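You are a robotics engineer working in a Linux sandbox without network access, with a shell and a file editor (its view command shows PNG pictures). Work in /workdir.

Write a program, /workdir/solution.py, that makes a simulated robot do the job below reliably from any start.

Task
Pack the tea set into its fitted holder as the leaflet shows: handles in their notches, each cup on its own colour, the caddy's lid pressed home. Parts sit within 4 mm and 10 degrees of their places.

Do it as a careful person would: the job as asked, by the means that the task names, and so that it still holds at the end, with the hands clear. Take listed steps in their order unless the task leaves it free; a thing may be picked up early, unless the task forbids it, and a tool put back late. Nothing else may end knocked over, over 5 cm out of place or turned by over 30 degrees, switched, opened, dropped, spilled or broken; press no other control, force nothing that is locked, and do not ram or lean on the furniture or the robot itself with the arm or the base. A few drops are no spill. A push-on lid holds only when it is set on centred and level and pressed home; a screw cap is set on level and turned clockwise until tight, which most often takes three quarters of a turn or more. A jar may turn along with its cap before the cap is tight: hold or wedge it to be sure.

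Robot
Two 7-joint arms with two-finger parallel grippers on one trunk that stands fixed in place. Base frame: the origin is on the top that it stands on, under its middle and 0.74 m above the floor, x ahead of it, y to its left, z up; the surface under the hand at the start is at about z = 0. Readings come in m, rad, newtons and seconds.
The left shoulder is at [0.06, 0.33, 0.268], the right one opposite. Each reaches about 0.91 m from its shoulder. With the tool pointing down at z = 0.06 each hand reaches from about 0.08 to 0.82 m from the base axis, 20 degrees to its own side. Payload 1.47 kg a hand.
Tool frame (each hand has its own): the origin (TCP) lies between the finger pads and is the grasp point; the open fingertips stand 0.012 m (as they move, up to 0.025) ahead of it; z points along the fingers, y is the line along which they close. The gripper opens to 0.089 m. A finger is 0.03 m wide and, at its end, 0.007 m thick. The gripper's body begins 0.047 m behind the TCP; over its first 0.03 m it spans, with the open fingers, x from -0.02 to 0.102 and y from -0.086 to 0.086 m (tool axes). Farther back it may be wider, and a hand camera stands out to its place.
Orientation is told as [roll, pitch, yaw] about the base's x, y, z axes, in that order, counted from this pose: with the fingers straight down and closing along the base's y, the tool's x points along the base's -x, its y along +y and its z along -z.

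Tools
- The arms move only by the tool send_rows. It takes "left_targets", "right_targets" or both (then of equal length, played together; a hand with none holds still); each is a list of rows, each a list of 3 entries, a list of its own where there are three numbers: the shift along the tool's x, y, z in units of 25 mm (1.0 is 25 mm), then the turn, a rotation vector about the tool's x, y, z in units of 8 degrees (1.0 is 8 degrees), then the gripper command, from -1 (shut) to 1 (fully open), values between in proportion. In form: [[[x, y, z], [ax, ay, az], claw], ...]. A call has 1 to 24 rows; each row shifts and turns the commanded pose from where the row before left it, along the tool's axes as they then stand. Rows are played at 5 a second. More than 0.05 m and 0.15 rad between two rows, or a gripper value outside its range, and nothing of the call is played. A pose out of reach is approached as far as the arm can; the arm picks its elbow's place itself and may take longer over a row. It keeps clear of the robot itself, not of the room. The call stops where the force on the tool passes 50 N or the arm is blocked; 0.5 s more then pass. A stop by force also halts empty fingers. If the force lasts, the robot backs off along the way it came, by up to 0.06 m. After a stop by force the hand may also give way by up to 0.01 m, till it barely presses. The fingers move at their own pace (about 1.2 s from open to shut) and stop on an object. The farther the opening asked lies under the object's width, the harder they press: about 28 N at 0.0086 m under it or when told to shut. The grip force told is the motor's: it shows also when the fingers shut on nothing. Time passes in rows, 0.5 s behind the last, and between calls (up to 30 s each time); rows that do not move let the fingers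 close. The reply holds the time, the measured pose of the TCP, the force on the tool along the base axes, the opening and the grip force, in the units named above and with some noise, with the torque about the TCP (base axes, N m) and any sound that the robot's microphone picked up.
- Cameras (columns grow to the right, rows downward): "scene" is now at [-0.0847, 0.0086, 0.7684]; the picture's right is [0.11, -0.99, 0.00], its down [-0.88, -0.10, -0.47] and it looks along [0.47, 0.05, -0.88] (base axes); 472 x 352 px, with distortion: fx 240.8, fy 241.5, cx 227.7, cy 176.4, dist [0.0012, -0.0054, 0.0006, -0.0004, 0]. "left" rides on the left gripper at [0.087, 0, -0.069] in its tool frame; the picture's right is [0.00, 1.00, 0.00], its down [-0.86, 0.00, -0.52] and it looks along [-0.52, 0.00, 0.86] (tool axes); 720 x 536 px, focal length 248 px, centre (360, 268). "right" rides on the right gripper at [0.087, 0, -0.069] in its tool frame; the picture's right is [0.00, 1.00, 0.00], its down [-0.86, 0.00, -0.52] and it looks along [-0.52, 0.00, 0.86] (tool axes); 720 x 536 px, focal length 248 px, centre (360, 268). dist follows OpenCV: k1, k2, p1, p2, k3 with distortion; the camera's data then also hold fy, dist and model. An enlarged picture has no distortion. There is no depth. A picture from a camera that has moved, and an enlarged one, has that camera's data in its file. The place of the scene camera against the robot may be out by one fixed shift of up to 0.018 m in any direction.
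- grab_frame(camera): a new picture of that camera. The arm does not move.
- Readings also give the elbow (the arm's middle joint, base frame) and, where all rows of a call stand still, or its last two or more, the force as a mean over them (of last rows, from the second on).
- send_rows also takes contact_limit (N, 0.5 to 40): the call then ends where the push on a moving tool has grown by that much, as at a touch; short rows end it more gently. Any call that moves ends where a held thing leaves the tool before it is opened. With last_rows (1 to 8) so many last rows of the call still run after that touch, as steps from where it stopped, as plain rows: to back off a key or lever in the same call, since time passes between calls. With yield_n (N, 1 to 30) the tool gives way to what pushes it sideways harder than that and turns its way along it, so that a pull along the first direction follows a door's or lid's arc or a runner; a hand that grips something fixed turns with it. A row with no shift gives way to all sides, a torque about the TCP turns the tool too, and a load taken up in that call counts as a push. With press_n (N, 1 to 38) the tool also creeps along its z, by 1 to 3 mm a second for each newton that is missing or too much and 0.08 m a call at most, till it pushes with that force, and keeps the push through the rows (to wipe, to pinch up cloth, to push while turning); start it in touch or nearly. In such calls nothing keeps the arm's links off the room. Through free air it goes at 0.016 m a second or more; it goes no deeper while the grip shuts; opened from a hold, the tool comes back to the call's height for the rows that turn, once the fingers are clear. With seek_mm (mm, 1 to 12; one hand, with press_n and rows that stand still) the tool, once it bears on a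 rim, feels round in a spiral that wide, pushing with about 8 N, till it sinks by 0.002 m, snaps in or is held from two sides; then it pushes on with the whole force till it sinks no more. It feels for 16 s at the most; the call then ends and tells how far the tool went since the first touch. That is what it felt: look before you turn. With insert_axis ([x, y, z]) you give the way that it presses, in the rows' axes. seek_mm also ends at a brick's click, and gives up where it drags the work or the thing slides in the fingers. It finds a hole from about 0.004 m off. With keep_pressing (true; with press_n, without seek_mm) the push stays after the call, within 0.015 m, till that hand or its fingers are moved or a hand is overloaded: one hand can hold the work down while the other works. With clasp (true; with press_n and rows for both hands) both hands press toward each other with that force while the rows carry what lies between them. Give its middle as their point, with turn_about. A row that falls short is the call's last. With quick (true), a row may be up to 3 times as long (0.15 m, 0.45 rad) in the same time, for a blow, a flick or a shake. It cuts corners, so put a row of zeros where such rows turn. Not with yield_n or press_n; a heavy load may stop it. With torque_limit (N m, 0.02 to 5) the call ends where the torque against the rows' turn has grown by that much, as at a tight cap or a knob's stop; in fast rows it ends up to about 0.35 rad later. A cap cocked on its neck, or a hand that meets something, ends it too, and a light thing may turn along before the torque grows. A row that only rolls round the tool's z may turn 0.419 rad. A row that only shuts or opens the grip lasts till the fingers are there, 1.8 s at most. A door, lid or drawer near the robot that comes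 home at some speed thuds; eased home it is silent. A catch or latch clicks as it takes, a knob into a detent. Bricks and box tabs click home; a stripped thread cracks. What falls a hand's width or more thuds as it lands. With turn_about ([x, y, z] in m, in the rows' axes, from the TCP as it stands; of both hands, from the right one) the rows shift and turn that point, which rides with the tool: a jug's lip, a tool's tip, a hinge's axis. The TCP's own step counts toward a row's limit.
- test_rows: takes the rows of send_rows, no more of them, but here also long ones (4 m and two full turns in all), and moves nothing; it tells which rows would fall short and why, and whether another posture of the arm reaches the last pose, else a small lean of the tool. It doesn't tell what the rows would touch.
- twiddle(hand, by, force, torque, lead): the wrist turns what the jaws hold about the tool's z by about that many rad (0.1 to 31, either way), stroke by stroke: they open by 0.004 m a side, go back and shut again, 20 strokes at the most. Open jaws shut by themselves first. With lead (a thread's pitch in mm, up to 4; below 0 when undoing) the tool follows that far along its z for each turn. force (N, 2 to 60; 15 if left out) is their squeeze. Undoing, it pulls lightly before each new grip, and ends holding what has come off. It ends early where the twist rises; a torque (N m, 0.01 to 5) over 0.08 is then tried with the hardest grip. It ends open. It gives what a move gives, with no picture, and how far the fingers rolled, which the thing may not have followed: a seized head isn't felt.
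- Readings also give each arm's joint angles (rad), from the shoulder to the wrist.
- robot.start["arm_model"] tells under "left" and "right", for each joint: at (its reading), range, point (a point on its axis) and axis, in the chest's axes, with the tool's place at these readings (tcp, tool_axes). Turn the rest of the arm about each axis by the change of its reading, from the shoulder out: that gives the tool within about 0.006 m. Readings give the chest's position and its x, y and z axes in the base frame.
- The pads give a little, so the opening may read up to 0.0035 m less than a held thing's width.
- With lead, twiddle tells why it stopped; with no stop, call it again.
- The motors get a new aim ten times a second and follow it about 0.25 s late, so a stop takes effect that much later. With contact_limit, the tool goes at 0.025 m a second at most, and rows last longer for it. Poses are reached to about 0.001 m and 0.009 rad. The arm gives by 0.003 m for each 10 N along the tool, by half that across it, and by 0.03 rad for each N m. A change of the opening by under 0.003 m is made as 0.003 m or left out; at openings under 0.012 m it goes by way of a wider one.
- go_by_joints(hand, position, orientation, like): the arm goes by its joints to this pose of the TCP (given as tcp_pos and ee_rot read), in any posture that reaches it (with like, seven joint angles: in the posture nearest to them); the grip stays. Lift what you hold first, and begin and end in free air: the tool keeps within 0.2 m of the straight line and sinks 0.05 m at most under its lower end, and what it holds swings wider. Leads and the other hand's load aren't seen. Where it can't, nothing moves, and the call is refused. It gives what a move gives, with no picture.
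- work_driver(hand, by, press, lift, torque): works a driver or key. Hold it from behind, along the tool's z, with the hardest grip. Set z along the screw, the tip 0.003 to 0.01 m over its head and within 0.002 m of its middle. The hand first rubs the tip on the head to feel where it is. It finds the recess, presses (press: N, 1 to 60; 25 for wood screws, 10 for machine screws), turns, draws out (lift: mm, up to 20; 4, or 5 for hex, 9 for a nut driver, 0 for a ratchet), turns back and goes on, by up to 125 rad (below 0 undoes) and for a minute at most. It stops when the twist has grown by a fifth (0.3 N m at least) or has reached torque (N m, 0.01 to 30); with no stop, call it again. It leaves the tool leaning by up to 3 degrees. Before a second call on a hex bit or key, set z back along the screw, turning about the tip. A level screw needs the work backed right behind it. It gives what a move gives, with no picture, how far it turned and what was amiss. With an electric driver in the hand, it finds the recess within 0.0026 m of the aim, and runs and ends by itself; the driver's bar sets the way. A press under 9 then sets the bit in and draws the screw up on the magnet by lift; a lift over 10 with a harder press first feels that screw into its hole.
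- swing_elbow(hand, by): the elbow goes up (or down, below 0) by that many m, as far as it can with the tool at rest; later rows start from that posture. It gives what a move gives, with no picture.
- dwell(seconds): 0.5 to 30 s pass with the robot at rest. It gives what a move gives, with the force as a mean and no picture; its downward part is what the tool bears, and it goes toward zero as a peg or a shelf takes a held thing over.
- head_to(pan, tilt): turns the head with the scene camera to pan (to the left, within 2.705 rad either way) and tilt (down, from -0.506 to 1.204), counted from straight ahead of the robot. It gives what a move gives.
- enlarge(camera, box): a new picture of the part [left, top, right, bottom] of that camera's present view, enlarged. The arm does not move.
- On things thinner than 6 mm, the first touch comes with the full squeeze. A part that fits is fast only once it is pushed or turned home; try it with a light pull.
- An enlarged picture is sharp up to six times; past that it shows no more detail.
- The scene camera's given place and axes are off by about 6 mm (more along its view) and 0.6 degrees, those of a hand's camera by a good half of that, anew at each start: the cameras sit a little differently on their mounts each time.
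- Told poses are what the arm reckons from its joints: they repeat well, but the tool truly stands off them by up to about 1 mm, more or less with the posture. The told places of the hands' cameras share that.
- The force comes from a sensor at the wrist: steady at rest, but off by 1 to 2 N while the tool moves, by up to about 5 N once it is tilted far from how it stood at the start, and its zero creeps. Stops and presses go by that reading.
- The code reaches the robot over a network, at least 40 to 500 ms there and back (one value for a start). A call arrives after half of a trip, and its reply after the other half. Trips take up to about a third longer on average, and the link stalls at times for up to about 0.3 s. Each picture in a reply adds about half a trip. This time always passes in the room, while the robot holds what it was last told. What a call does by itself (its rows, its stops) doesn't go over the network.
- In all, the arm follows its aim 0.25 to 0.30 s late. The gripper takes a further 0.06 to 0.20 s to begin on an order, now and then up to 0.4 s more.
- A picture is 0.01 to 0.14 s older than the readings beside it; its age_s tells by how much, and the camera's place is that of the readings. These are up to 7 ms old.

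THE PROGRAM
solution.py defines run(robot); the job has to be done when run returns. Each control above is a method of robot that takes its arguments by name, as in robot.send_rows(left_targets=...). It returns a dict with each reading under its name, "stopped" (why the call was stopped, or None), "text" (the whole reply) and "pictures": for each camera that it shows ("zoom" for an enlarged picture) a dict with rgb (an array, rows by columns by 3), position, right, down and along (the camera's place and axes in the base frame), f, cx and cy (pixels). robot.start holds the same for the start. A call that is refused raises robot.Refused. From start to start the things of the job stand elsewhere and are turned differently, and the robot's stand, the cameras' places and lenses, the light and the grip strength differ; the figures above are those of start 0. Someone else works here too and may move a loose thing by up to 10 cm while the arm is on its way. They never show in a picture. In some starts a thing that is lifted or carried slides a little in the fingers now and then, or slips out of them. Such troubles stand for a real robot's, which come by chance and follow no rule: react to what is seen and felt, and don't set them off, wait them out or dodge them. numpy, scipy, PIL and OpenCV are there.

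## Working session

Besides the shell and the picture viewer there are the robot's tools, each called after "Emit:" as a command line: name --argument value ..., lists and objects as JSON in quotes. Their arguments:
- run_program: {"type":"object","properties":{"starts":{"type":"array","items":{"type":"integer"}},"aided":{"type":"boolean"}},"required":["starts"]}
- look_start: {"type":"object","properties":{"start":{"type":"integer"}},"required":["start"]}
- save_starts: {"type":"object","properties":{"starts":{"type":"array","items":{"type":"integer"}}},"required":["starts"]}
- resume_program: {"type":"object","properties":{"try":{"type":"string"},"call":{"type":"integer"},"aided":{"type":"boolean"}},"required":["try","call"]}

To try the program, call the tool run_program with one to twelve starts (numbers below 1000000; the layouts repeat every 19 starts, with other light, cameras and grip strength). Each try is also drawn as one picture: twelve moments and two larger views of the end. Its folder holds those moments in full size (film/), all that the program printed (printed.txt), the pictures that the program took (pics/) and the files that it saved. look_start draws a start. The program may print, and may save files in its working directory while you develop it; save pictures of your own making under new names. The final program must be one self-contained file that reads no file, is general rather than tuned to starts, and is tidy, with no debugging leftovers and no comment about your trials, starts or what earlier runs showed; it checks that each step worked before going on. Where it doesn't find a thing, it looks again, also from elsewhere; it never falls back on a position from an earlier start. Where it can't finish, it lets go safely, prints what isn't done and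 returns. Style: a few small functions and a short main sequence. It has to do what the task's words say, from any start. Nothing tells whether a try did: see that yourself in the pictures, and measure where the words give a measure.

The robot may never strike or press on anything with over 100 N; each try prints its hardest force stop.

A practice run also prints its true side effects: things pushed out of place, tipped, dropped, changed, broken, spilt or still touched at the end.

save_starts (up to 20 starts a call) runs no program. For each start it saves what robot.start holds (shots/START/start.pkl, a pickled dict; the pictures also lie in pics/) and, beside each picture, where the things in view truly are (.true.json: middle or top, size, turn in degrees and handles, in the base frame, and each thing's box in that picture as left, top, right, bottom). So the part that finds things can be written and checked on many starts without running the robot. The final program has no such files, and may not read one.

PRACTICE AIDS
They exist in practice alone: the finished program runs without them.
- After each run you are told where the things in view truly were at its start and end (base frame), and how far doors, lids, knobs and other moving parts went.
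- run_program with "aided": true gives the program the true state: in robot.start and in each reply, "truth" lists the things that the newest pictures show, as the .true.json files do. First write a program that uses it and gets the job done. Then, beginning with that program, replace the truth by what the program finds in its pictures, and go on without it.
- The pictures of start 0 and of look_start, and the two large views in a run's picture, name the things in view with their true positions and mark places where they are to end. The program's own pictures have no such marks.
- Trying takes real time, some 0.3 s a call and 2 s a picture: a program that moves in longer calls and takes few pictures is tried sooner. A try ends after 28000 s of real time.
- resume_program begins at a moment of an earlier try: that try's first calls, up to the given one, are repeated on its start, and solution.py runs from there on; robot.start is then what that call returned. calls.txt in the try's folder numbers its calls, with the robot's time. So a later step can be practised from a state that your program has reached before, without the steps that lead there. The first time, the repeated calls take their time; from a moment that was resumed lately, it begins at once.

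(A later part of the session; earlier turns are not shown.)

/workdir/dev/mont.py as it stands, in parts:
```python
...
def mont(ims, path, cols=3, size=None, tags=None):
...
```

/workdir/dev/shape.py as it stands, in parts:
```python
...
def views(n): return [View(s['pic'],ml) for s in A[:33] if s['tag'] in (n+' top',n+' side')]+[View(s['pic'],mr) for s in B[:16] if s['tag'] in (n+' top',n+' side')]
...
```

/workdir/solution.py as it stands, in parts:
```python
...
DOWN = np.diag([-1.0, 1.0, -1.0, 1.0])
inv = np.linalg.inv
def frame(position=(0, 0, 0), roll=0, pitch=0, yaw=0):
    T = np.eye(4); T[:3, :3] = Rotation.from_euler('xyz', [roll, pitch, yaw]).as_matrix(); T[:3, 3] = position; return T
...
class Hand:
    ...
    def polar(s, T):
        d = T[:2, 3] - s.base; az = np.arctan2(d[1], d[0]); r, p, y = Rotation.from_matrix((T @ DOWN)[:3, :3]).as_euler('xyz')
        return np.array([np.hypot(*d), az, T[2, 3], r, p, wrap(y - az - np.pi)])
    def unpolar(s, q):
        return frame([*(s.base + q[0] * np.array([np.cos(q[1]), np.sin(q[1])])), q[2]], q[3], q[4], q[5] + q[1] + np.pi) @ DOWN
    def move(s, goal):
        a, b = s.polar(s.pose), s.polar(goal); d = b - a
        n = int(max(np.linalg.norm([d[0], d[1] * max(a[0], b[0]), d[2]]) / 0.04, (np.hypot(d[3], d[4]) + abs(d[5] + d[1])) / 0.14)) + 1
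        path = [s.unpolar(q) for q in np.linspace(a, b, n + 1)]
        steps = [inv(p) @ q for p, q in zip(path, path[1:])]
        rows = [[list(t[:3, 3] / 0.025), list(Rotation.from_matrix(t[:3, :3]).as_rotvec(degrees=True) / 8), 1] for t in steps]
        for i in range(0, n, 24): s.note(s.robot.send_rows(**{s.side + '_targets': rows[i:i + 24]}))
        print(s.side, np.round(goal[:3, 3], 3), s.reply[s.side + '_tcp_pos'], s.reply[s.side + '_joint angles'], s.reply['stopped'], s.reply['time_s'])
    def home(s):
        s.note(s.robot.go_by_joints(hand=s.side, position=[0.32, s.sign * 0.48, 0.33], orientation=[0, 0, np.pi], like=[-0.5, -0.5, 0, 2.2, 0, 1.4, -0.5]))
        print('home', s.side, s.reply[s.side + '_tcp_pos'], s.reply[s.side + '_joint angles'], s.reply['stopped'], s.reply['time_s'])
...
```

```bash
cd /workdir && ls -la . dev runs && cat solution.py && cat dev/vis0.py
```

```text
.:
total 36
drwxr-xr-x  8 agent agent 4096 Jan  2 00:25 .
drwxr-xr-x 22 root  root  4096 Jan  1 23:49 ..
drwxr-xr-x  2 agent agent 4096 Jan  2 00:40 dev
drwxr-xr-x  2 agent agent 4096 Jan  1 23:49 pics
drwxr-xr-x 19 agent agent 4096 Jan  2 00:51 runs
drwxr-xr-x 21 agent agent 4096 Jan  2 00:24 shots
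-rw-r--r--  1 agent agent 2758 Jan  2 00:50 solution.py
drwxr-xr-x  3 agent agent 4096 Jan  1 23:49 start0
drwxr-xr-x  2 agent agent 4096 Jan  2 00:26 view

dev:
total 52
drwxr-xr-x 2 agent agent 4096 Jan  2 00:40 .
drwxr-xr-x 8 agent agent 4096 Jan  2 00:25 ..
-rw-r--r-- 1 agent agent 2612 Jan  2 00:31 base.py
-rw-r--r-- 1 agent agent 2424 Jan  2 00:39 calib0.py
-rw-r--r-- 1 agent agent 1098 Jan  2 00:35 geo.py
-rw-r--r-- 1 agent agent  637 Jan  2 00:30 mont.py
-rw-r--r-- 1 agent agent  440 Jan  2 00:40 mount14.pkl
-rw-r--r-- 1 agent agent 2769 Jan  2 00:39 shape.py
-rw-r--r-- 1 agent agent 1446 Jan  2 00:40 shape2.py
-rw-r--r-- 1 agent agent 1458 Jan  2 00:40 shape3.py
-rw-r--r-- 1 agent agent 1535 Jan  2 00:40 shape4.py
-rw-r--r-- 1 agent agent 4460 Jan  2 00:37 vis0.py

runs:
total 76
drwxr-xr-x 19 agent agent 4096 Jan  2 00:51 .
drwxr-xr-x  8 agent agent 4096 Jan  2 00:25 ..
drwxr-xr-x  3 agent agent 4096 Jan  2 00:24 002_start1
drwxr-xr-x  4 agent agent 4096 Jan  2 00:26 003_start0
drwxr-xr-x  4 agent agent 4096 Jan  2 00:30 004_start14
drwxr-xr-x  4 agent agent 4096 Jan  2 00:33 005_start14
drwxr-xr-x  4 agent agent 4096 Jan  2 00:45 006_start0
drwxr-xr-x  4 agent agent 4096 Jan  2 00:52 007_start19
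drwxr-xr-x  4 agent agent 4096 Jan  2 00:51 007_start20
drwxr-xr-x  4 agent agent 4096 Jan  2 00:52 007_start21
drwxr-xr-x  4 agent agent 4096 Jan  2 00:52 007_start22
drwxr-xr-x  4 agent agent 4096 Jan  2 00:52 007_start23
drwxr-xr-x  4 agent agent 4096 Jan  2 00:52 007_start24
drwxr-xr-x  4 agent agent 4096 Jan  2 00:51 007_start25
drwxr-xr-x  4 agent agent 4096 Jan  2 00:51 007_start26
drwxr-xr-x  4 agent agent 4096 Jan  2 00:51 007_start27
drwxr-xr-x  4 agent agent 4096 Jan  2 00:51 007_start28
drwxr-xr-x  4 agent agent 4096 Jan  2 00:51 007_start29
drwxr-xr-x  4 agent agent 4096 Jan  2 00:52 007_start30
import numpy as np, pickle
from scipy.spatial.transform import Rotation
DOWN = np.diag([-1.0, 1.0, -1.0, 1.0])
inv = np.linalg.inv
def frame(position=(0, 0, 0), roll=0, pitch=0, yaw=0):
    T = np.eye(4); T[:3, :3] = Rotation.from_euler('xyz', [roll, pitch, yaw]).as_matrix(); T[:3, 3] = position; return T
def wrap(a): return (a + np.pi) % (2 * np.pi) - np.pi
class Hand:
    def __init__(s, robot, side):
        s.robot, s.side = robot, side; s.base = np.array(robot.start['arm_model'][side]['point'][0][:2]); s.sign = np.sign(s.base[1]); s.note(robot.start)
    def note(s, r):
        s.pose = frame(r[s.side + '_tcp_pos'], *r[s.side + '_ee_rot']) @ DOWN; s.reply = r
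    def polar(s, T):
        d = T[:2, 3] - s.base; az = np.arctan2(d[1], d[0]); r, p, y = Rotation.from_matrix((T @ DOWN)[:3, :3]).as_euler('xyz')
        return np.array([np.hypot(*d), az, T[2, 3], r, p, wrap(y - az - np.pi)])
    def unpolar(s, q):
        return frame([*(s.base + q[0] * np.array([np.cos(q[1]), np.sin(q[1])])), q[2]], q[3], q[4], q[5] + q[1] + np.pi) @ DOWN
    def move(s, goal):
        a, b = s.polar(s.pose), s.polar(goal); d = b - a
        n = int(max(np.linalg.norm([d[0], d[1] * max(a[0], b[0]), d[2]]) / 0.04, (np.hypot(d[3], d[4]) + abs(d[5] + d[1])) / 0.14)) + 1
        path = [s.unpolar(q) for q in np.linspace(a, b, n + 1)]
        steps = [inv(p) @ q for p, q in zip(path, path[1:])]
        rows = [[list(t[:3, 3] / 0.025), list(Rotation.from_matrix(t[:3, :3]).as_rotvec(degrees=True) / 8), 1] for t in steps]
        for i in range(0, n, 24): s.note(s.robot.send_rows(**{s.side + '_targets': rows[i:i + 24]}))
        print(s.side, np.round(goal[:3, 3], 3), s.reply[s.side + '_tcp_pos'], s.reply[s.side + '_joint angles'], s.reply['stopped'], s.reply['time_s'])
    def home(s):
        s.note(s.robot.go_by_joints(hand=s.side, position=[0.32, s.sign * 0.48, 0.33], orientation=[0, 0, np.pi], like=[-0.5, -0.5, 0, 2.2, 0, 1.4, -0.5]))
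        print('home', s.side, s.reply[s.side + '_tcp_pos'], s.reply[s.side + '_joint angles'], s.reply['stopped'], s.reply['time_s'])
def run(robot):
    H = [Hand(robot, 'left'), Hand(robot, 'right')]; S = []
    for h in H:
        h.move(frame([0, 0, 0.35 - h.pose[2, 3]]) @ h.pose); h.home()
    for h in H:
        s = h.sign
        for x, y, z, yaw in ((0.36, 0.33, 0.33, 180), (0.34, 0.25, 0.33, 90), (0.33, 0.02, 0.26, 0), (0.34, 0.02, 0.26, 180)):
            h.move(frame([x, s * y, z], yaw=np.radians(s * yaw)) @ DOWN)
            r = robot.enlarge(camera=h.side, box=[160, 20, 560, 318])
            S.append(dict(side=h.side, pic=r['pictures']['zoom'], pose=h.pose, truth=r.get('truth')))
        h.move(frame([0.32, s * 0.48, 0.33], yaw=np.pi) @ DOWN)
    pickle.dump(S, open('views.pkl', 'wb'))
import numpy as np, cv2, pickle
from scipy.spatial.transform import Rotation
MM = 1e-3
def frame(position=(0, 0, 0), turn=(0, 0, 0)):
    T = np.eye(4); T[:3, :3] = Rotation.from_rotvec(turn).as_matrix(); T[:3, 3] = position; return T
def apply(T, P): return P @ T[:3, :3].T + T[:3, 3]
inv = np.linalg.inv
def unit(v): return v / np.linalg.norm(v, axis=-1, keepdims=True)
def ring(r, z, x=0, y=0, n=48):
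    a = np.arange(n) * 2 * np.pi / n
    return np.c_[x + r * np.cos(a), y + r * np.sin(a), np.full(n, z)] * MM
def lathe(*prof): return np.vstack([ring(r, z) for r, z in prof])
def rect(x0, x1, y0, y1, z): return np.array([[x0, y0, z], [x1, y0, z], [x1, y1, z], [x0, y1, z]]) * MM
SPH = np.vstack([ring(np.cos(b), np.sin(b), n=12) for b in np.linspace(-1.3, 1.3, 7)])
def tube(*knots):
    balls = [SPH * r + np.array([x, 0, z]) * MM for x, z, r in knots]
    return [np.vstack(p) for p in zip(balls, balls[1:])]
def along(loop, step=2 * MM):
    d = np.roll(loop, -1, 0) - loop
    s = np.r_[0, np.cumsum(np.linalg.norm(d, axis=1))]
    t = np.arange(step / 2, s[-1], step)
    k = np.searchsorted(s, t) - 1
    T = d[k] / (s[k + 1] - s[k])[:, None]
    return loop[k] + T * (t - s[k])[:, None], T
class View:
    def __init__(s, pic, mount=np.eye(4)):
        told = np.eye(4); told[:3, :3] = Rotation.from_matrix(np.c_[pic['right'], pic['down'], pic['along']]).as_matrix(); told[:3, 3] = pic['position']
        s.told = told; s.cam = told @ mount; s.f = pic['f']; s.c = np.array([pic['cx'], pic['cy']]) + OFF
        s.rgb = pic['rgb']; s.img = cv2.GaussianBlur(np.sqrt(pic['rgb'].astype(np.float32) / 255), (0, 0), 0.8)
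    def px(s, P):
        q = apply(inv(s.cam), P); return (q[..., :2] / q[..., 2:] * s.f + s.c).astype(np.float32)
    def sample(s, P):
        uv = s.px(P); return cv2.remap(s.img, uv[..., 0], uv[..., 1], cv2.INTER_LINEAR, borderMode=cv2.BORDER_REPLICATE)
OFF = -0.5
def outline(solids, lines, T, v):
    out = [along(apply(T, l)) for l in lines]
    W = [apply(T, s) for s in solids]; U = [v.px(w) for w in W]
    idx = [cv2.convexHull(u, returnPoints=False)[:, 0] for u in U]
    for i, w in enumerate(W):
        P, D = along(w[idx[i]]); uv = v.px(P); keep = np.ones(len(P), bool)
        for j in range(len(W)):
            if j != i:
                h = U[j][idx[j]]; e = np.roll(h, -1, 0) - h
                keep &= ~((e[:, 0] * (uv[:, None, 1] - h[:, 1]) - e[:, 1] * (uv[:, None, 0] - h[:, 0])) > 0).all(1)
        out.append((P[keep], D[keep]))
    P, D = np.vstack([o[0] for o in out]), np.vstack([o[1] for o in out])
    uv = v.px(P); ok = (uv > 3).all(1) & (uv < np.array(v.rgb.shape[1::-1]) - 4).all(1)
    P, D = P[ok], D[ok]
    return P, D, unit(np.cross(P - v.cam[:3, 3], D))
def edges(v, P, D, N, sigma):
    pix = np.linalg.norm(P.mean(0) - v.cam[:3, 3]) / v.f
    sigma = max(sigma, pix)
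    s = np.arange(-np.ceil(3 * sigma / pix * 2) - 2, np.ceil(3 * sigma / pix * 2) + 3) * pix / 2
    prof = sum(v.sample((P + t * D)[:, None] + s[:, None] * N[:, None]) for t in (-0.6 * MM, 0, 0.6 * MM)) / 3
    g = np.linalg.norm(prof[:, 2:] - prof[:, :-2], axis=2)
    peak = (g[:, 1:-1] > g[:, 2:]) & (g[:, 1:-1] >= g[:, :-2])
    sub = 0.5 * (g[:, 2:] - g[:, :-2]) / np.maximum(2 * g[:, 1:-1] - g[:, 2:] - g[:, :-2], 1e-9)
    g = g[:, 1:-1]; at = s[2:-2] + np.where(peak, sub, 0) * pix / 2
    w = peak * g ** 2 / (g ** 2 + 0.025 ** 2) * np.exp(-0.5 * (at / sigma) ** 2)
    m = w.sum(1)
    return (w * at).sum(1) / (m + 1e-9), m / (m + 0.15)
def fit(solids, lines, T, views, free=range(6), sigmas=(3, 2, 2, 1.5, 1, 1, .7, .5, .35, .25, .25)):
    free = list(free)
    for sg in sigmas:
        J, r, w = [], [], []
        for v in views:
            P, D, N = outline(solids, lines, T, v)
            off, wt = edges(v, P, D, N, sg * MM)
            J.append(np.c_[N, np.cross(P - T[:3, 3], N)]); r.append(off); w.append(wt)
        J, r, w = np.vstack(J)[:, free], np.concatenate(r), np.concatenate(w)
        x = np.zeros(6); x[free] = np.linalg.solve(J.T @ (J * w[:, None]) + np.diag(np.array([.1, .1, .1, 1e-4, 1e-4, 1e-4])[free]), J.T @ (w * r))
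        T2 = frame(T[:3, 3] + x[:3], x[3:]); T2[:3, :3] = T2[:3, :3] @ T[:3, :3]; T = T2
    return T, w.mean()
def draw(v, solids, lines, T, im=None, col=(0, 255, 255)):
    im = v.rgb.copy() if im is None else im
    for u in v.px(outline(solids, lines, T, v)[0]): cv2.circle(im, (int(u[0] * 16), int(u[1] * 16)), 18, col, -1, cv2.LINE_AA, 4)
    return im
```

```bash
cd /workdir && cat dev/calib0.py dev/mont.py dev/geo.py; ls runs/007_start19 runs/007_start19/*; cat shots/0/pics/*scene*.true.json | head -80
```

```text
import sys; sys.path.insert(0,'dev')
from vis0 import *; import vis0; from mont import mont
A=pickle.load(open('runs/004_start14/views.pkl','rb')); B=pickle.load(open('runs/005_start14/views.pkl','rb'))
def holder(p):
    L=[rect(-95,95,-140,140,0), rect(p[0],p[1],-p[2],p[2],0), ring(p[3],0,p[4],p[5]), ring(p[6],0,p[4],p[7]), ring(p[8],0,p[4],p[9])]
    L+=[ring(p[10],0,p[11],y*p[12]) for y in (-3,-1,1,3)]
    return L
p0=np.array([-83,-64,66.8,29.8,47.8,81.6,27.7,-22,22.7,-103,20.4,-26.4,32.])
def joint(pics,p,T,mount,fitp=True):
    for k,sg in enumerate((3,3,2,2,1.5,1,1,.7,.5,.4,.3,.3,.3,.3,.3,.3)):
        J,r,w=[],[],[]
        for pic in pics:
            v=View(pic,mount); L=holder(p)
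            P,D,N=outline([],L,T,v); off,wt=edges(v,P,D,N,sg*MM)
            # shape jacobian by nearest point
            from scipy.spatial import cKDTree
            Js=[]
            for k in range(len(p)):
                q=p.copy(); q[k]+=0.2
                P2,D2=map(np.vstack,zip(*[along(apply(T,l),0.25*MM) for l in holder(q)]))
                i=cKDTree(P2).query(P)[1]; d=P2[i]-P; d-=D2[i]*(d*D2[i]).sum(1,keepdims=True)
                Js.append((d*N).sum(1)/0.2)
            Rc=v.cam[:3,:3]
            J.append(np.c_[N,np.cross(P-T[:3,3],N),-N@Rc,-np.cross(P-v.cam[:3,3],N)@Rc,np.array(Js).T*fitp*(sg<.6)]); r.append(off); w.append(wt)
        J,r,w=np.vstack(J),np.concatenate(r),np.concatenate(w)
        reg=np.r_[1e-3,1e-3,1e6,1e3,1e3,1e3,[.01]*3,[.001]*3,[1e-7]*len(p)]
        x=np.linalg.solve(J.T@(J*w[:,None])+np.diag(reg),J.T@(w*r))
        T2=frame(T[:3,3]+x[:3],x[3:6]); T2[:3,:3]=T2[:3,:3]@T[:3,:3]; T=T2
        mount=mount@frame(x[6:9],x[9:12]); p=p+x[12:]
    print('T',np.round(T[:3,3]*1e3,2),np.round(np.degrees(Rotation.from_matrix(T[:3,:3]).as_rotvec()),2),'mount',np.round(mount[:3,3]*1e3,2),np.round(np.degrees(Rotation.from_matrix(mount[:3,:3]).as_rotvec()),3),'w',w.mean(),'rms',np.sqrt((w*r*r).sum()/w.sum())*1e3)
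    print(np.round(p,2)); return p,T,mount
T0=frame([.32,-.02,.034])
p,T,ml=joint([s['pic'] for s in A[:20]],p0,T0,np.eye(4))
mont([draw(View(A[i]['pic'],ml),[],holder(p),T) for i in (1,4,8,12)],'view/a.png',2)
p2,T2,mr=joint([s['pic'] for s in B[:4]],p,T0,np.eye(4),False)
pickle.dump((ml,mr),open('dev/mount14.pkl','wb'))
for s in A[:20]:
    Tk,q=fit([],holder(p),T,[View(s['pic'],ml)],(0,1,2,5),(1,.7,.5,.3,.3)); print(s['tag'],np.round(Tk[:3,3]*1e3,2),round(q,2))
import pickle, sys
from PIL import Image, ImageDraw
def mont(ims, path, cols=3, size=None, tags=None):
    ims=[Image.fromarray(i) if not isinstance(i,Image.Image) else i for i in ims]
    w,h=size or (max(i.size[0] for i in ims), max(i.size[1] for i in ims))
    W=Image.new('RGB',(w*cols,h*((len(ims)+cols-1)//cols)))
    for k,i in enumerate(ims):
        if size:
            s=min(w/i.size[0],h/i.size[1]); i=i.resize((int(i.size[0]*s),int(i.size[1]*s)),Image.LANCZOS)
        else: i=i.copy()
        if tags: ImageDraw.Draw(i).text((4,4),str(tags[k]),fill=(0,255,255))
        W.paste(i,((k%cols)*w,(k//cols)*h))
    W.save(path)
import numpy as np, cv2, pickle
from scipy.spatial.transform import Rotation as Rot
from scipy.ndimage import map_coordinates, gaussian_filter
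from scipy.optimize import least_squares
R0 = np.diag([-1.0, 1.0, -1.0])
def rpy(r, p, y): return Rot.from_euler('xyz', [r, p, y]).as_matrix() @ R0
def axes(p):
    A = np.array([p['right'], p['down'], p['along']]); u, _, v = np.linalg.svd(A); return u @ v
def corrected(p, m):
    A = axes(p); q = dict(p)
    q['position'] = p['position'] + A.T @ m[:3]
    A = Rot.from_rotvec(m[3:6]).as_matrix().T @ A
    q['right'], q['down'], q['along'] = A
    return q
def proj(p, P):
    d = (P - p['position']) @ axes(p).T
    return np.stack([p['cx'] + p['f'] * d[..., 0] / d[..., 2], p['cy'] + p['f'] * d[..., 1] / d[..., 2]], -1)
def rectify(p, c, half, res, z):
    xs = c[0] + np.arange(half[0], -half[0], -res); ys = c[1] + np.arange(half[1], -half[1], -res)
    X, Y = np.meshgrid(xs, ys, indexing='ij')
    uv = proj(p, np.stack([X, Y, np.full_like(X, z)], -1)).astype(np.float32)
    return cv2.remap(p['rgb'], uv[..., 0], uv[..., 1], cv2.INTER_LINEAR)
runs/007_start19/calls.txt
runs/007_start19/film.png
runs/007_start19/printed.txt
runs/007_start19/solution.py
runs/007_start19/views.pkl

runs/007_start19:
calls.txt
film
film.png
pics
printed.txt
solution.py
views.pkl

runs/007_start19/film:
00_0s.png
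01_6s.png
02_6s.png
03_11s.png
04_19s.png
05_25s.png
06_25s.png
07_31s.png
08_39s.png
09_45s.png
10_45s.png
11_50s.png

runs/007_start19/pics:
000_left.json
000_left.png
000_right.json
000_right.png
000_scene.json
000_scene.png
008_zoom.json
008_zoom.png
010_zoom.json
010_zoom.png
013_zoom.json
013_zoom.png
016_zoom.json
016_zoom.png
020_zoom.json
020_zoom.png
022_zoom.json
022_zoom.png
025_zoom.json
025_zoom.png
028_zoom.json
028_zoom.png
{"time_s": 0.0, "things": [{"name": "clay teapot", "centre": [0.466, 0.24, 0.032], "size": [0.104, 0.057, 0.052], "yaw": -78.0, "tilt": 0, "foot_top_z": [0.006, 0.058], "box": [171, 130, 198, 148]}, {"name": "deep infuser", "centre": [0.422, 0.442, 0.021], "size": [0.049, 0.047, 0.035], "yaw": -43.0, "tilt": 14, "foot_top_z": [-0.004, 0.046], "box": [123, 136, 138, 151]}, {"name": "clay teapot lid", "centre": [0.494, 0.377, 0.02], "size": [0.046, 0.046, 0.028], "yaw": -177.0, "tilt": 0, "foot_top_z": [0.006, 0.034], "box": [147, 128, 159, 137]}, {"name": "white pitcher", "centre": [0.239, 0.248, 0.035], "size": [0.078, 0.052, 0.058], "yaw": -170.0, "tilt": 0, "foot_top_z": [0.006, 0.064], "box": [159, 177, 178, 204]}, {"name": "shallow sieve", "centre": [0.225, 0.421, 0.015], "size": [0.056, 0.053, 0.017], "yaw": -51.0, "tilt": 0, "foot_top_z": [0.006, 0.023], "box": [112, 184, 128, 199]}, {"name": "small white cup", "centre": [0.404, -0.357, 0.024], "size": [0.041, 0.039, 0.036], "yaw": -133.0, "tilt": 0, "foot_top_z": [0.006, 0.042], "box": [338, 161, 352, 175]}, {"name": "small green cup", "centre": [0.39, -0.255, 0.024], "size": [0.041, 0.039, 0.036], "yaw": 153.0, "tilt": 0, "foot_top_z": [0.006, 0.042], "box": [310, 162, 323, 176]}, {"name": "small blue cup", "centre": [0.289, -0.247, 0.024], "size": [0.041, 0.039, 0.036], "yaw":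 37.0, "tilt": 0, "foot_top_z": [0.006, 0.042], "box": [309, 187, 323, 201]}, {"name": "small yellow cup", "centre": [0.379, -0.179, 0.024], "size": [0.041, 0.039, 0.036], "yaw": -105.0, "tilt": 0, "foot_top_z": [0.006, 0.042], "box": [289, 162, 301, 176]}, {"name": "red tea caddy", "centre": [0.445, -0.18, 0.034], "size": [0.042, 0.042, 0.056], "yaw": -90.0, "tilt": 0, "foot_top_z": [0.006, 0.062], "box": [288, 144, 303, 162]}, {"name": "bamboo tongs", "centre": [0.493, -0.035, 0.014], "size": [0.13, 0.016, 0.015], "yaw": -80.0, "tilt": 0, "foot_top_z": [0.006, 0.021], "box": [240, 139, 273, 145]}, {"name": "gold caddy lid", "centre": [0.182, -0.081, 0.011], "size": [0.049, 0.049, 0.015], "yaw": -14.0, "tilt": 10, "foot_top_z": [-0.001, 0.024], "box": [257, 213, 273, 228]}, {"name": "tea set leaflet", "centre": [0.625, 0.03, 0.133], "size": [0.42, 0.193, 0.265], "yaw": -90.0, "tilt": 0, "foot_top_z": [0.0, 0.265], "box": [188, 48, 302, 140]}, {"name": "fitted tea holder", "centre": [0.32, 0.03, 0.02], "size": [0.28, 0.19, 0.028], "yaw": -90.0, "tilt": 0, "foot_top_z": [0.006, 0.034], "box": [191, 151, 276, 210]}, {"name": "tea board", "centre": [0.35, 0.03, 0.003], "size": [0.8, 0.31, 0.006], "yaw": -90.0, "tilt": 0, "foot_top_z": [0.0, 0.006], "box": [117, 131, 353, 227]}]}
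```

```bash
cd /workdir && cat > /tmp/m.py <<'E'
import sys,pickle; sys.path.insert(0,'dev')
from mont import mont
for s in (19,26):
    V=pickle.load(open(f'runs/007_start{s}/views.pkl','rb'))
    mont([v['pic']['rgb'] for v in V],f'view/s{s}.png',4,(480,357),[f"{v['side']} {i}" for i,v in enumerate(V)])
print(V[0]['truth'])
E
python /tmp/m.py
```

```text
[{'name': 'clay teapot', 'centre': [0.476, 0.299, 0.032], 'size': [0.104, 0.057, 0.052], 'yaw': 95.0, 'tilt': 0, 'foot_top_z': [0.006, 0.058]}, {'name': 'deep infuser', 'centre': [0.358, 0.467, 0.024], 'size': [0.049, 0.047, 0.035], 'yaw': 134.0, 'tilt': 0, 'foot_top_z': [0.006, 0.041]}, {'name': 'clay teapot lid', 'centre': [0.201, 0.27, 0.02], 'size': [0.046, 0.046, 0.028], 'yaw': -12.0, 'tilt': 0, 'foot_top_z': [0.006, 0.034]}, {'name': 'white pitcher', 'centre': [0.463, 0.463, 0.035], 'size': [0.078, 0.052, 0.058], 'yaw': -87.0, 'tilt': 0, 'foot_top_z': [0.006, 0.064]}, {'name': 'shallow sieve', 'centre': [0.186, 0.468, 0.013], 'size': [0.056, 0.053, 0.017], 'yaw': -33.0, 'tilt': 15, 'foot_top_z': [-0.005, 0.03]}, {'name': 'small white cup', 'centre': [0.348, -0.195, 0.024], 'size': [0.041, 0.039, 0.036], 'yaw': 104.0, 'tilt': 0, 'foot_top_z': [0.006, 0.042]}, {'name': 'small green cup', 'centre': [0.179, -0.102, 0.021], 'size': [0.041, 0.039, 0.036], 'yaw': 89.0, 'tilt': 13, 'foot_top_z': [-0.001, 0.043]}, {'name': 'small blue cup', 'centre': [0.181, -0.207, 0.021], 'size': [0.041, 0.039, 0.036], 'yaw': -77.0, 'tilt': 15, 'foot_top_z': [-0.002, 0.044]}, {'name': 'small yellow cup', 'centre': [0.491, -0.035, 0.024], 'size': [0.041, 0.039, 0.036], 'yaw': -73.0, 'tilt': 0, 'foot_top_z': [0.006, 0.042]}, {'name': 'red tea caddy', 'centre': [0.484, 0.175, 0.034], 'size': [0.042, 0.042, 0.056], 'yaw': 98.0, 'tilt': 0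, 'foot_top_z': [0.006, 0.062]}, {'name': 'bamboo tongs', 'centre': [0.315, -0.133, 0.014], 'size': [0.13, 0.016, 0.015], 'yaw': -8.0, 'tilt': 0, 'foot_top_z': [0.006, 0.021]}, {'name': 'gold caddy lid', 'centre': [0.425, -0.256, 0.014], 'size': [0.049, 0.049, 0.015], 'yaw': -172.0, 'tilt': 0, 'foot_top_z': [0.006, 0.021]}, {'name': 'fitted tea holder', 'centre': [0.32, 0.08, 0.02], 'size': [0.28, 0.19, 0.028], 'yaw': -90.0, 'tilt': 0, 'foot_top_z': [0.006, 0.034]}, {'name': 'tea board', 'centre': [0.35, 0.08, 0.003], 'size': [0.8, 0.31, 0.006], 'yaw': -90.0, 'tilt': 0, 'foot_top_z': [0.0, 0.006]}, {'name': 'tea set leaflet', 'centre': [0.625, 0.08, 0.133], 'size': [0.42, 0.193, 0.265], 'yaw': -90.0, 'tilt': 0, 'foot_top_z': [0.0, 0.265]}]
```

View /workdir/view/s19.png

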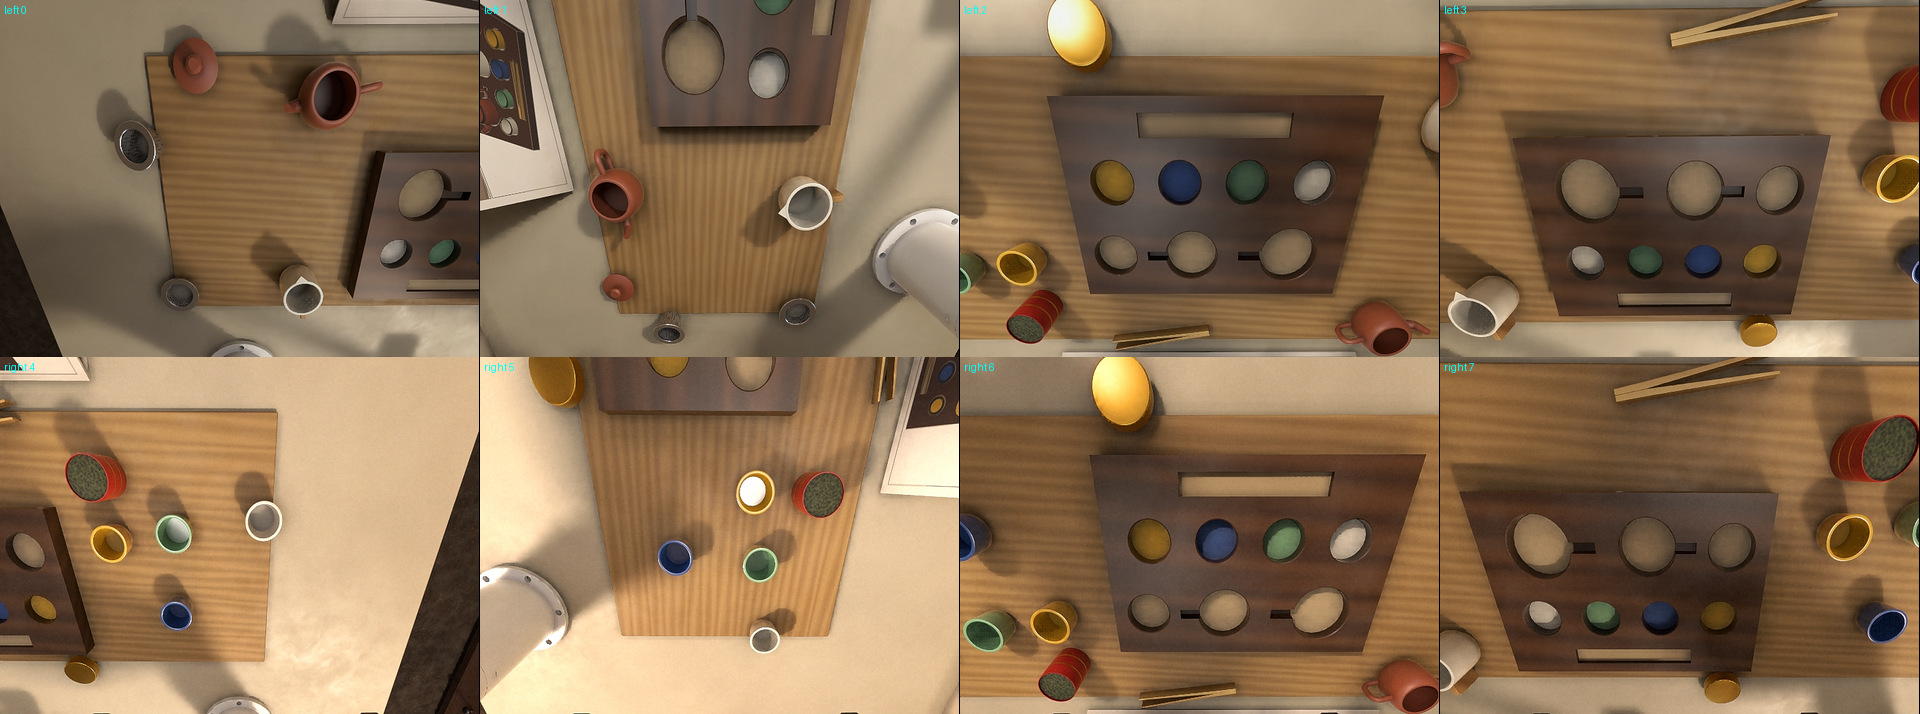

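View /workdir/view/s26.png

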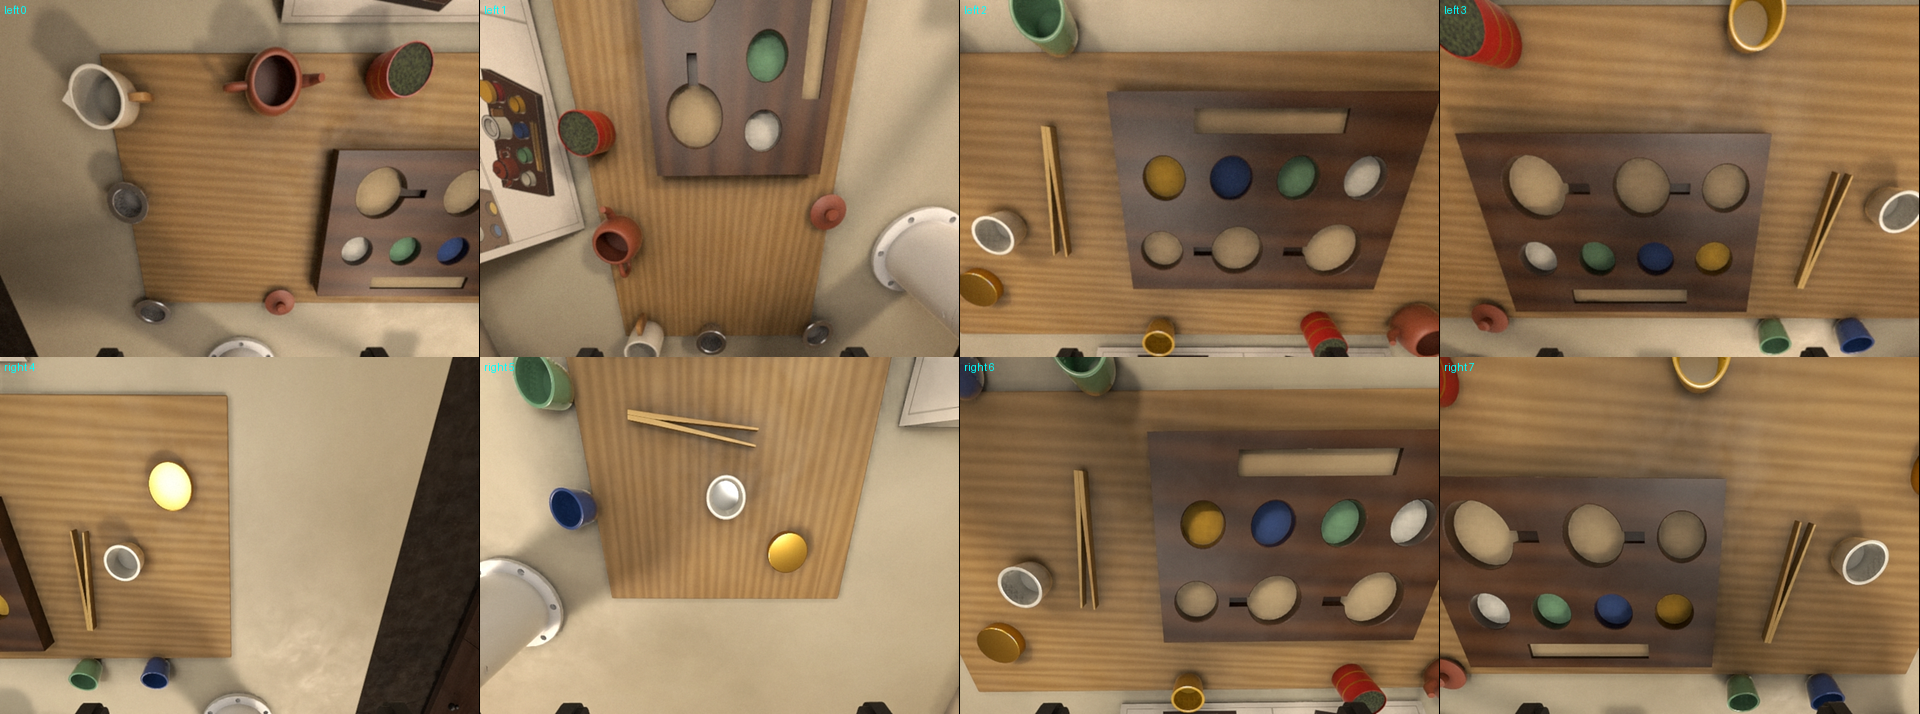

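```bash
cd /workdir && cp solution.py dev/survey_script.py && python - <<'E'
s=open('dev/survey_script.py').read()
s=s[:s.index('def run(robot)')].replace("        print(s.side,","        0 and print(s.side,").replace("        print('home'","        0 and print('home'")
s+='''
def run(robot):
    H = [Hand(robot, 'left'), Hand(robot, 'right')]; out = {}
    for h in H:
        h.move(frame([0, 0, 0.35 - h.pose[2, 3]]) @ h.pose); h.home()
    def test(h, goals):
        path = [h.pose]
        for g, n in goals:
            path += [h.unpolar(q) for q in np.linspace(h.polar(path[-1]), h.polar(g), n + 1)[1:]]
        steps = [inv(p) @ q for p, q in zip(path, path[1:])]
        rows = [[list(t[:3, 3] / 0.025), list(Rotation.from_matrix(t[:3, :3]).as_rotvec(degrees=True) / 8), 1] for t in steps]
        return robot.test_rows(**{h.side + '_targets': rows})['text']
    for h, p in ((H[0], (0.165, 0.361, 0.025)), (H[0], (0.193, 0.335, 0.025)), (H[0], (0.182, 0.284, 0.045)), (H[1], (0.077, -0.207, 0.04)), (H[1], (0.187, -0.29, 0.04)), (H[1], (0.182, -0.468, 0.04))):
        az = np.arctan2(p[1] - h.base[1], p[0] - h.base[0])
        for tw in (-160, -135, -90, -45, 0, 45, 90, 135, 160):
            for lean in (-35, -25, -15, 0, 15, 25, 35, 45):
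                if (abs(tw) < 80 and lean > 0) or (abs(tw) > 100 and lean < 0): continue
                G = frame(p, yaw=np.radians(tw) + az + np.pi) @ DOWN @ frame(pitch=np.radians(lean))
                out[p, tw, lean] = test(h, [(frame([0, 0, 0.10]) @ G, 8), (G, 2)])
    pickle.dump(out, open('probe.pkl', 'wb'))
'''
open('solution.py','w').write(s)
E
```

```text
(no output)
```

Emit:
run_program --starts '[0]'

```text
start 0: the program ran to its end; ended at 97 s after 292 calls; force stops 0; side effects: none; picture: runs/008_start0/film.png
truly, at the start (base frame, m): clay teapot middle [0.466, 0.24, 0.032], turned -78.0 degrees; deep infuser middle [0.422, 0.442, 0.021], turned -43.0 degrees; clay teapot lid middle [0.494, 0.377, 0.02], turned -177.0 degrees; white pitcher middle [0.239, 0.248, 0.035], turned -170.0 degrees; shallow sieve middle [0.225, 0.421, 0.015], turned -51.0 degrees; small white cup middle [0.404, -0.357, 0.024], turned -133.0 degrees; small green cup middle [0.39, -0.255, 0.024], turned 153.0 degrees; small blue cup middle [0.289, -0.247, 0.024], turned 37.0 degrees; small yellow cup middle [0.379, -0.179, 0.024], turned -105.0 degrees; red tea caddy middle [0.445, -0.18, 0.034], turned -90.0 degrees; bamboo tongs middle [0.493, -0.035, 0.014], turned -80.0 degrees; gold caddy lid middle [0.182, -0.081, 0.011], turned -14.0 degrees; tea set leaflet middle [0.625, 0.03, 0.133], turned -90.0 degrees; fitted tea holder middle [0.32, 0.03, 0.02], turned -90.0 degrees; tea board middle [0.35, 0.03, 0.003], turned -90.0 degrees
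truly, at the end (base frame, m): clay teapot middle [0.466, 0.24, 0.032], turned -78.0 degrees; deep infuser middle [0.422, 0.442, 0.021], turned -43.0 degrees; clay teapot lid middle [0.494, 0.377, 0.02], turned -177.0 degrees; white pitcher middle [0.239, 0.248, 0.035], turned -170.0 degrees; small white cup middle [0.404, -0.357, 0.024], turned -133.0 degrees; small green cup middle [0.39, -0.255, 0.024], turned 153.0 degrees; small blue cup middle [0.289, -0.247, 0.024], turned 37.0 degrees; small yellow cup middle [0.379, -0.179, 0.024], turned -105.0 degrees; red tea caddy middle [0.445, -0.18, 0.034], turned -90.0 degrees; bamboo tongs middle [0.493, -0.035, 0.014], turned -80.0 degrees; gold caddy lid middle [0.182, -0.081, 0.011], turned -14.0 degrees
```

```bash
cd /workdir && python - <<'E'
import pickle,re,collections
o=pickle.load(open('runs/008_start0/probe.pkl','rb'))
P=list(dict.fromkeys(k[0] for k in o))
kinds=collections.Counter(re.sub(r'[-\d.]+','#',v)[:230] for v in o.values())
for k,v in kinds.most_common(8): print(v,k)
for p in P:
    print(p)
    for tw in (-160,-135,-90,-45,0,45,90,135,160):
        print('%5d'%tw,' '.join('%4s'%(('%d'%l if 'every row' in o[p,tw,l] else '.') if (p,tw,l) in o else '') for l in (-35,-25,-15,0,15,25,35,45)))
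E
```

```text
124 every row is in reach
46 left hand would fall short: row #, #, # (row #: the arm would meet the robot's body; short by # m and # rad; no clear posture reaches the last pose from here)
21 left hand would fall short: row #, #, #, # (row #: the arm would meet the robot's body; short by # m and # rad; no clear posture reaches the last pose from here)
16 right hand would fall short: row #, #, # (row #: the arm would meet the robot's body; short by # m and # rad; no clear posture reaches the last pose from here)
15 right hand would fall short: row #, #, # (row #: the arm would meet the robot's body; short by # m and # rad; no clear posture reaches the last pose from here; it does with the tool turned by [#, #, #] rad about the base axes)
14 left hand would fall short: row #, #, # (row #: the arm would meet the robot's body; short by # m and # rad; no clear posture reaches the last pose from here; it does with the tool turned by [#, #, #] rad about the base axes)
10 left hand would fall short: row # (row #: the arm would meet the robot's body; short by # m and # rad; no clear posture reaches the last pose from here; it does with the tool turned by [#, #, #] rad about the base axes)
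9 right hand would fall short: row #, # (row #: joint #, # at its end (# is at the shoulder); short by # m and # rad; another posture of the arm reaches the last pose)
(0.165, 0.361, 0.025)
 -160                   .    .    .    .   45
 -135                   .    .    .    .    .
  -90    .    .    .    .    .    .    .    .
  -45    .    .    .    .                    
    0  -35  -25  -15    .                    
   45    .    .    .    .                    
   90    .    .    .    .    .    .    .    .
  135                   .    .    .    .    .
  160                   .    .    .    .    .
(0.193, 0.335, 0.025)
 -160                   .    .    .   35   45
 -135                   .   15   25   35   45
  -90    .    .    .    .    .    .    .    .
  -45  -35  -25  -15    .                    
    0  -35  -25  -15    .                    
   45  -35  -25  -15    .                    
   90    .    .    .    .    .    .    .    .
  135                   .    .   25   35   45
  160                   .    .    .   35   45
(0.182, 0.284, 0.045)
 -160                   .    .    .   35   45
 -135                   .    .    .    .    .
  -90    .    .    .    .    .    .    .    .
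  -45  -35  -25  -15    .                    
    0  -35  -25  -15    .                    
   45    .    .    .    .                    
   90    .    .    .    .    .    .    .    .
  135                   .    .   25   35   45
  160                   .    .    .   35   45
(0.077, -0.207, 0.04)
 -160                   .    .    .   35   45
 -135                   .    .   25   35   45
  -90    .    .    .    .    .    .    .    .
  -45  -35  -25  -15    .                    
    0  -35  -25  -15    .                    
   45  -35  -25  -15    .                    
   90    .    .    .    .    .    .    .    .
  135                   .   15   25   35   45
  160                   .    .    .   35   45
(0.187, -0.29, 0.04)
 -160                   .    .    .   35   45
 -135                   .    .   25   35   45
  -90    .    .    .    .    .    .    .    .
  -45  -35  -25  -15    .                    
    0  -35  -25  -15    .                    
   45  -35  -25  -15    .                    
   90    .    .    .    .    .    .    .    .
  135                   .   15   25   35   45
  160                   .    .    .   35   45
(0.182, -0.468, 0.04)
 -160                   .   15   25   35   45
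 -135                   0   15   25   35   45
  -90  -35  -25  -15    0   15   25   35   45
  -45  -35  -25  -15    0                    
    0  -35  -25  -15    0                    
   45  -35  -25  -15    0                    
   90  -35  -25  -15    0   15   25   35   45
  135                   0   15   25   35   45
  160                   0   15   25   35   45
```

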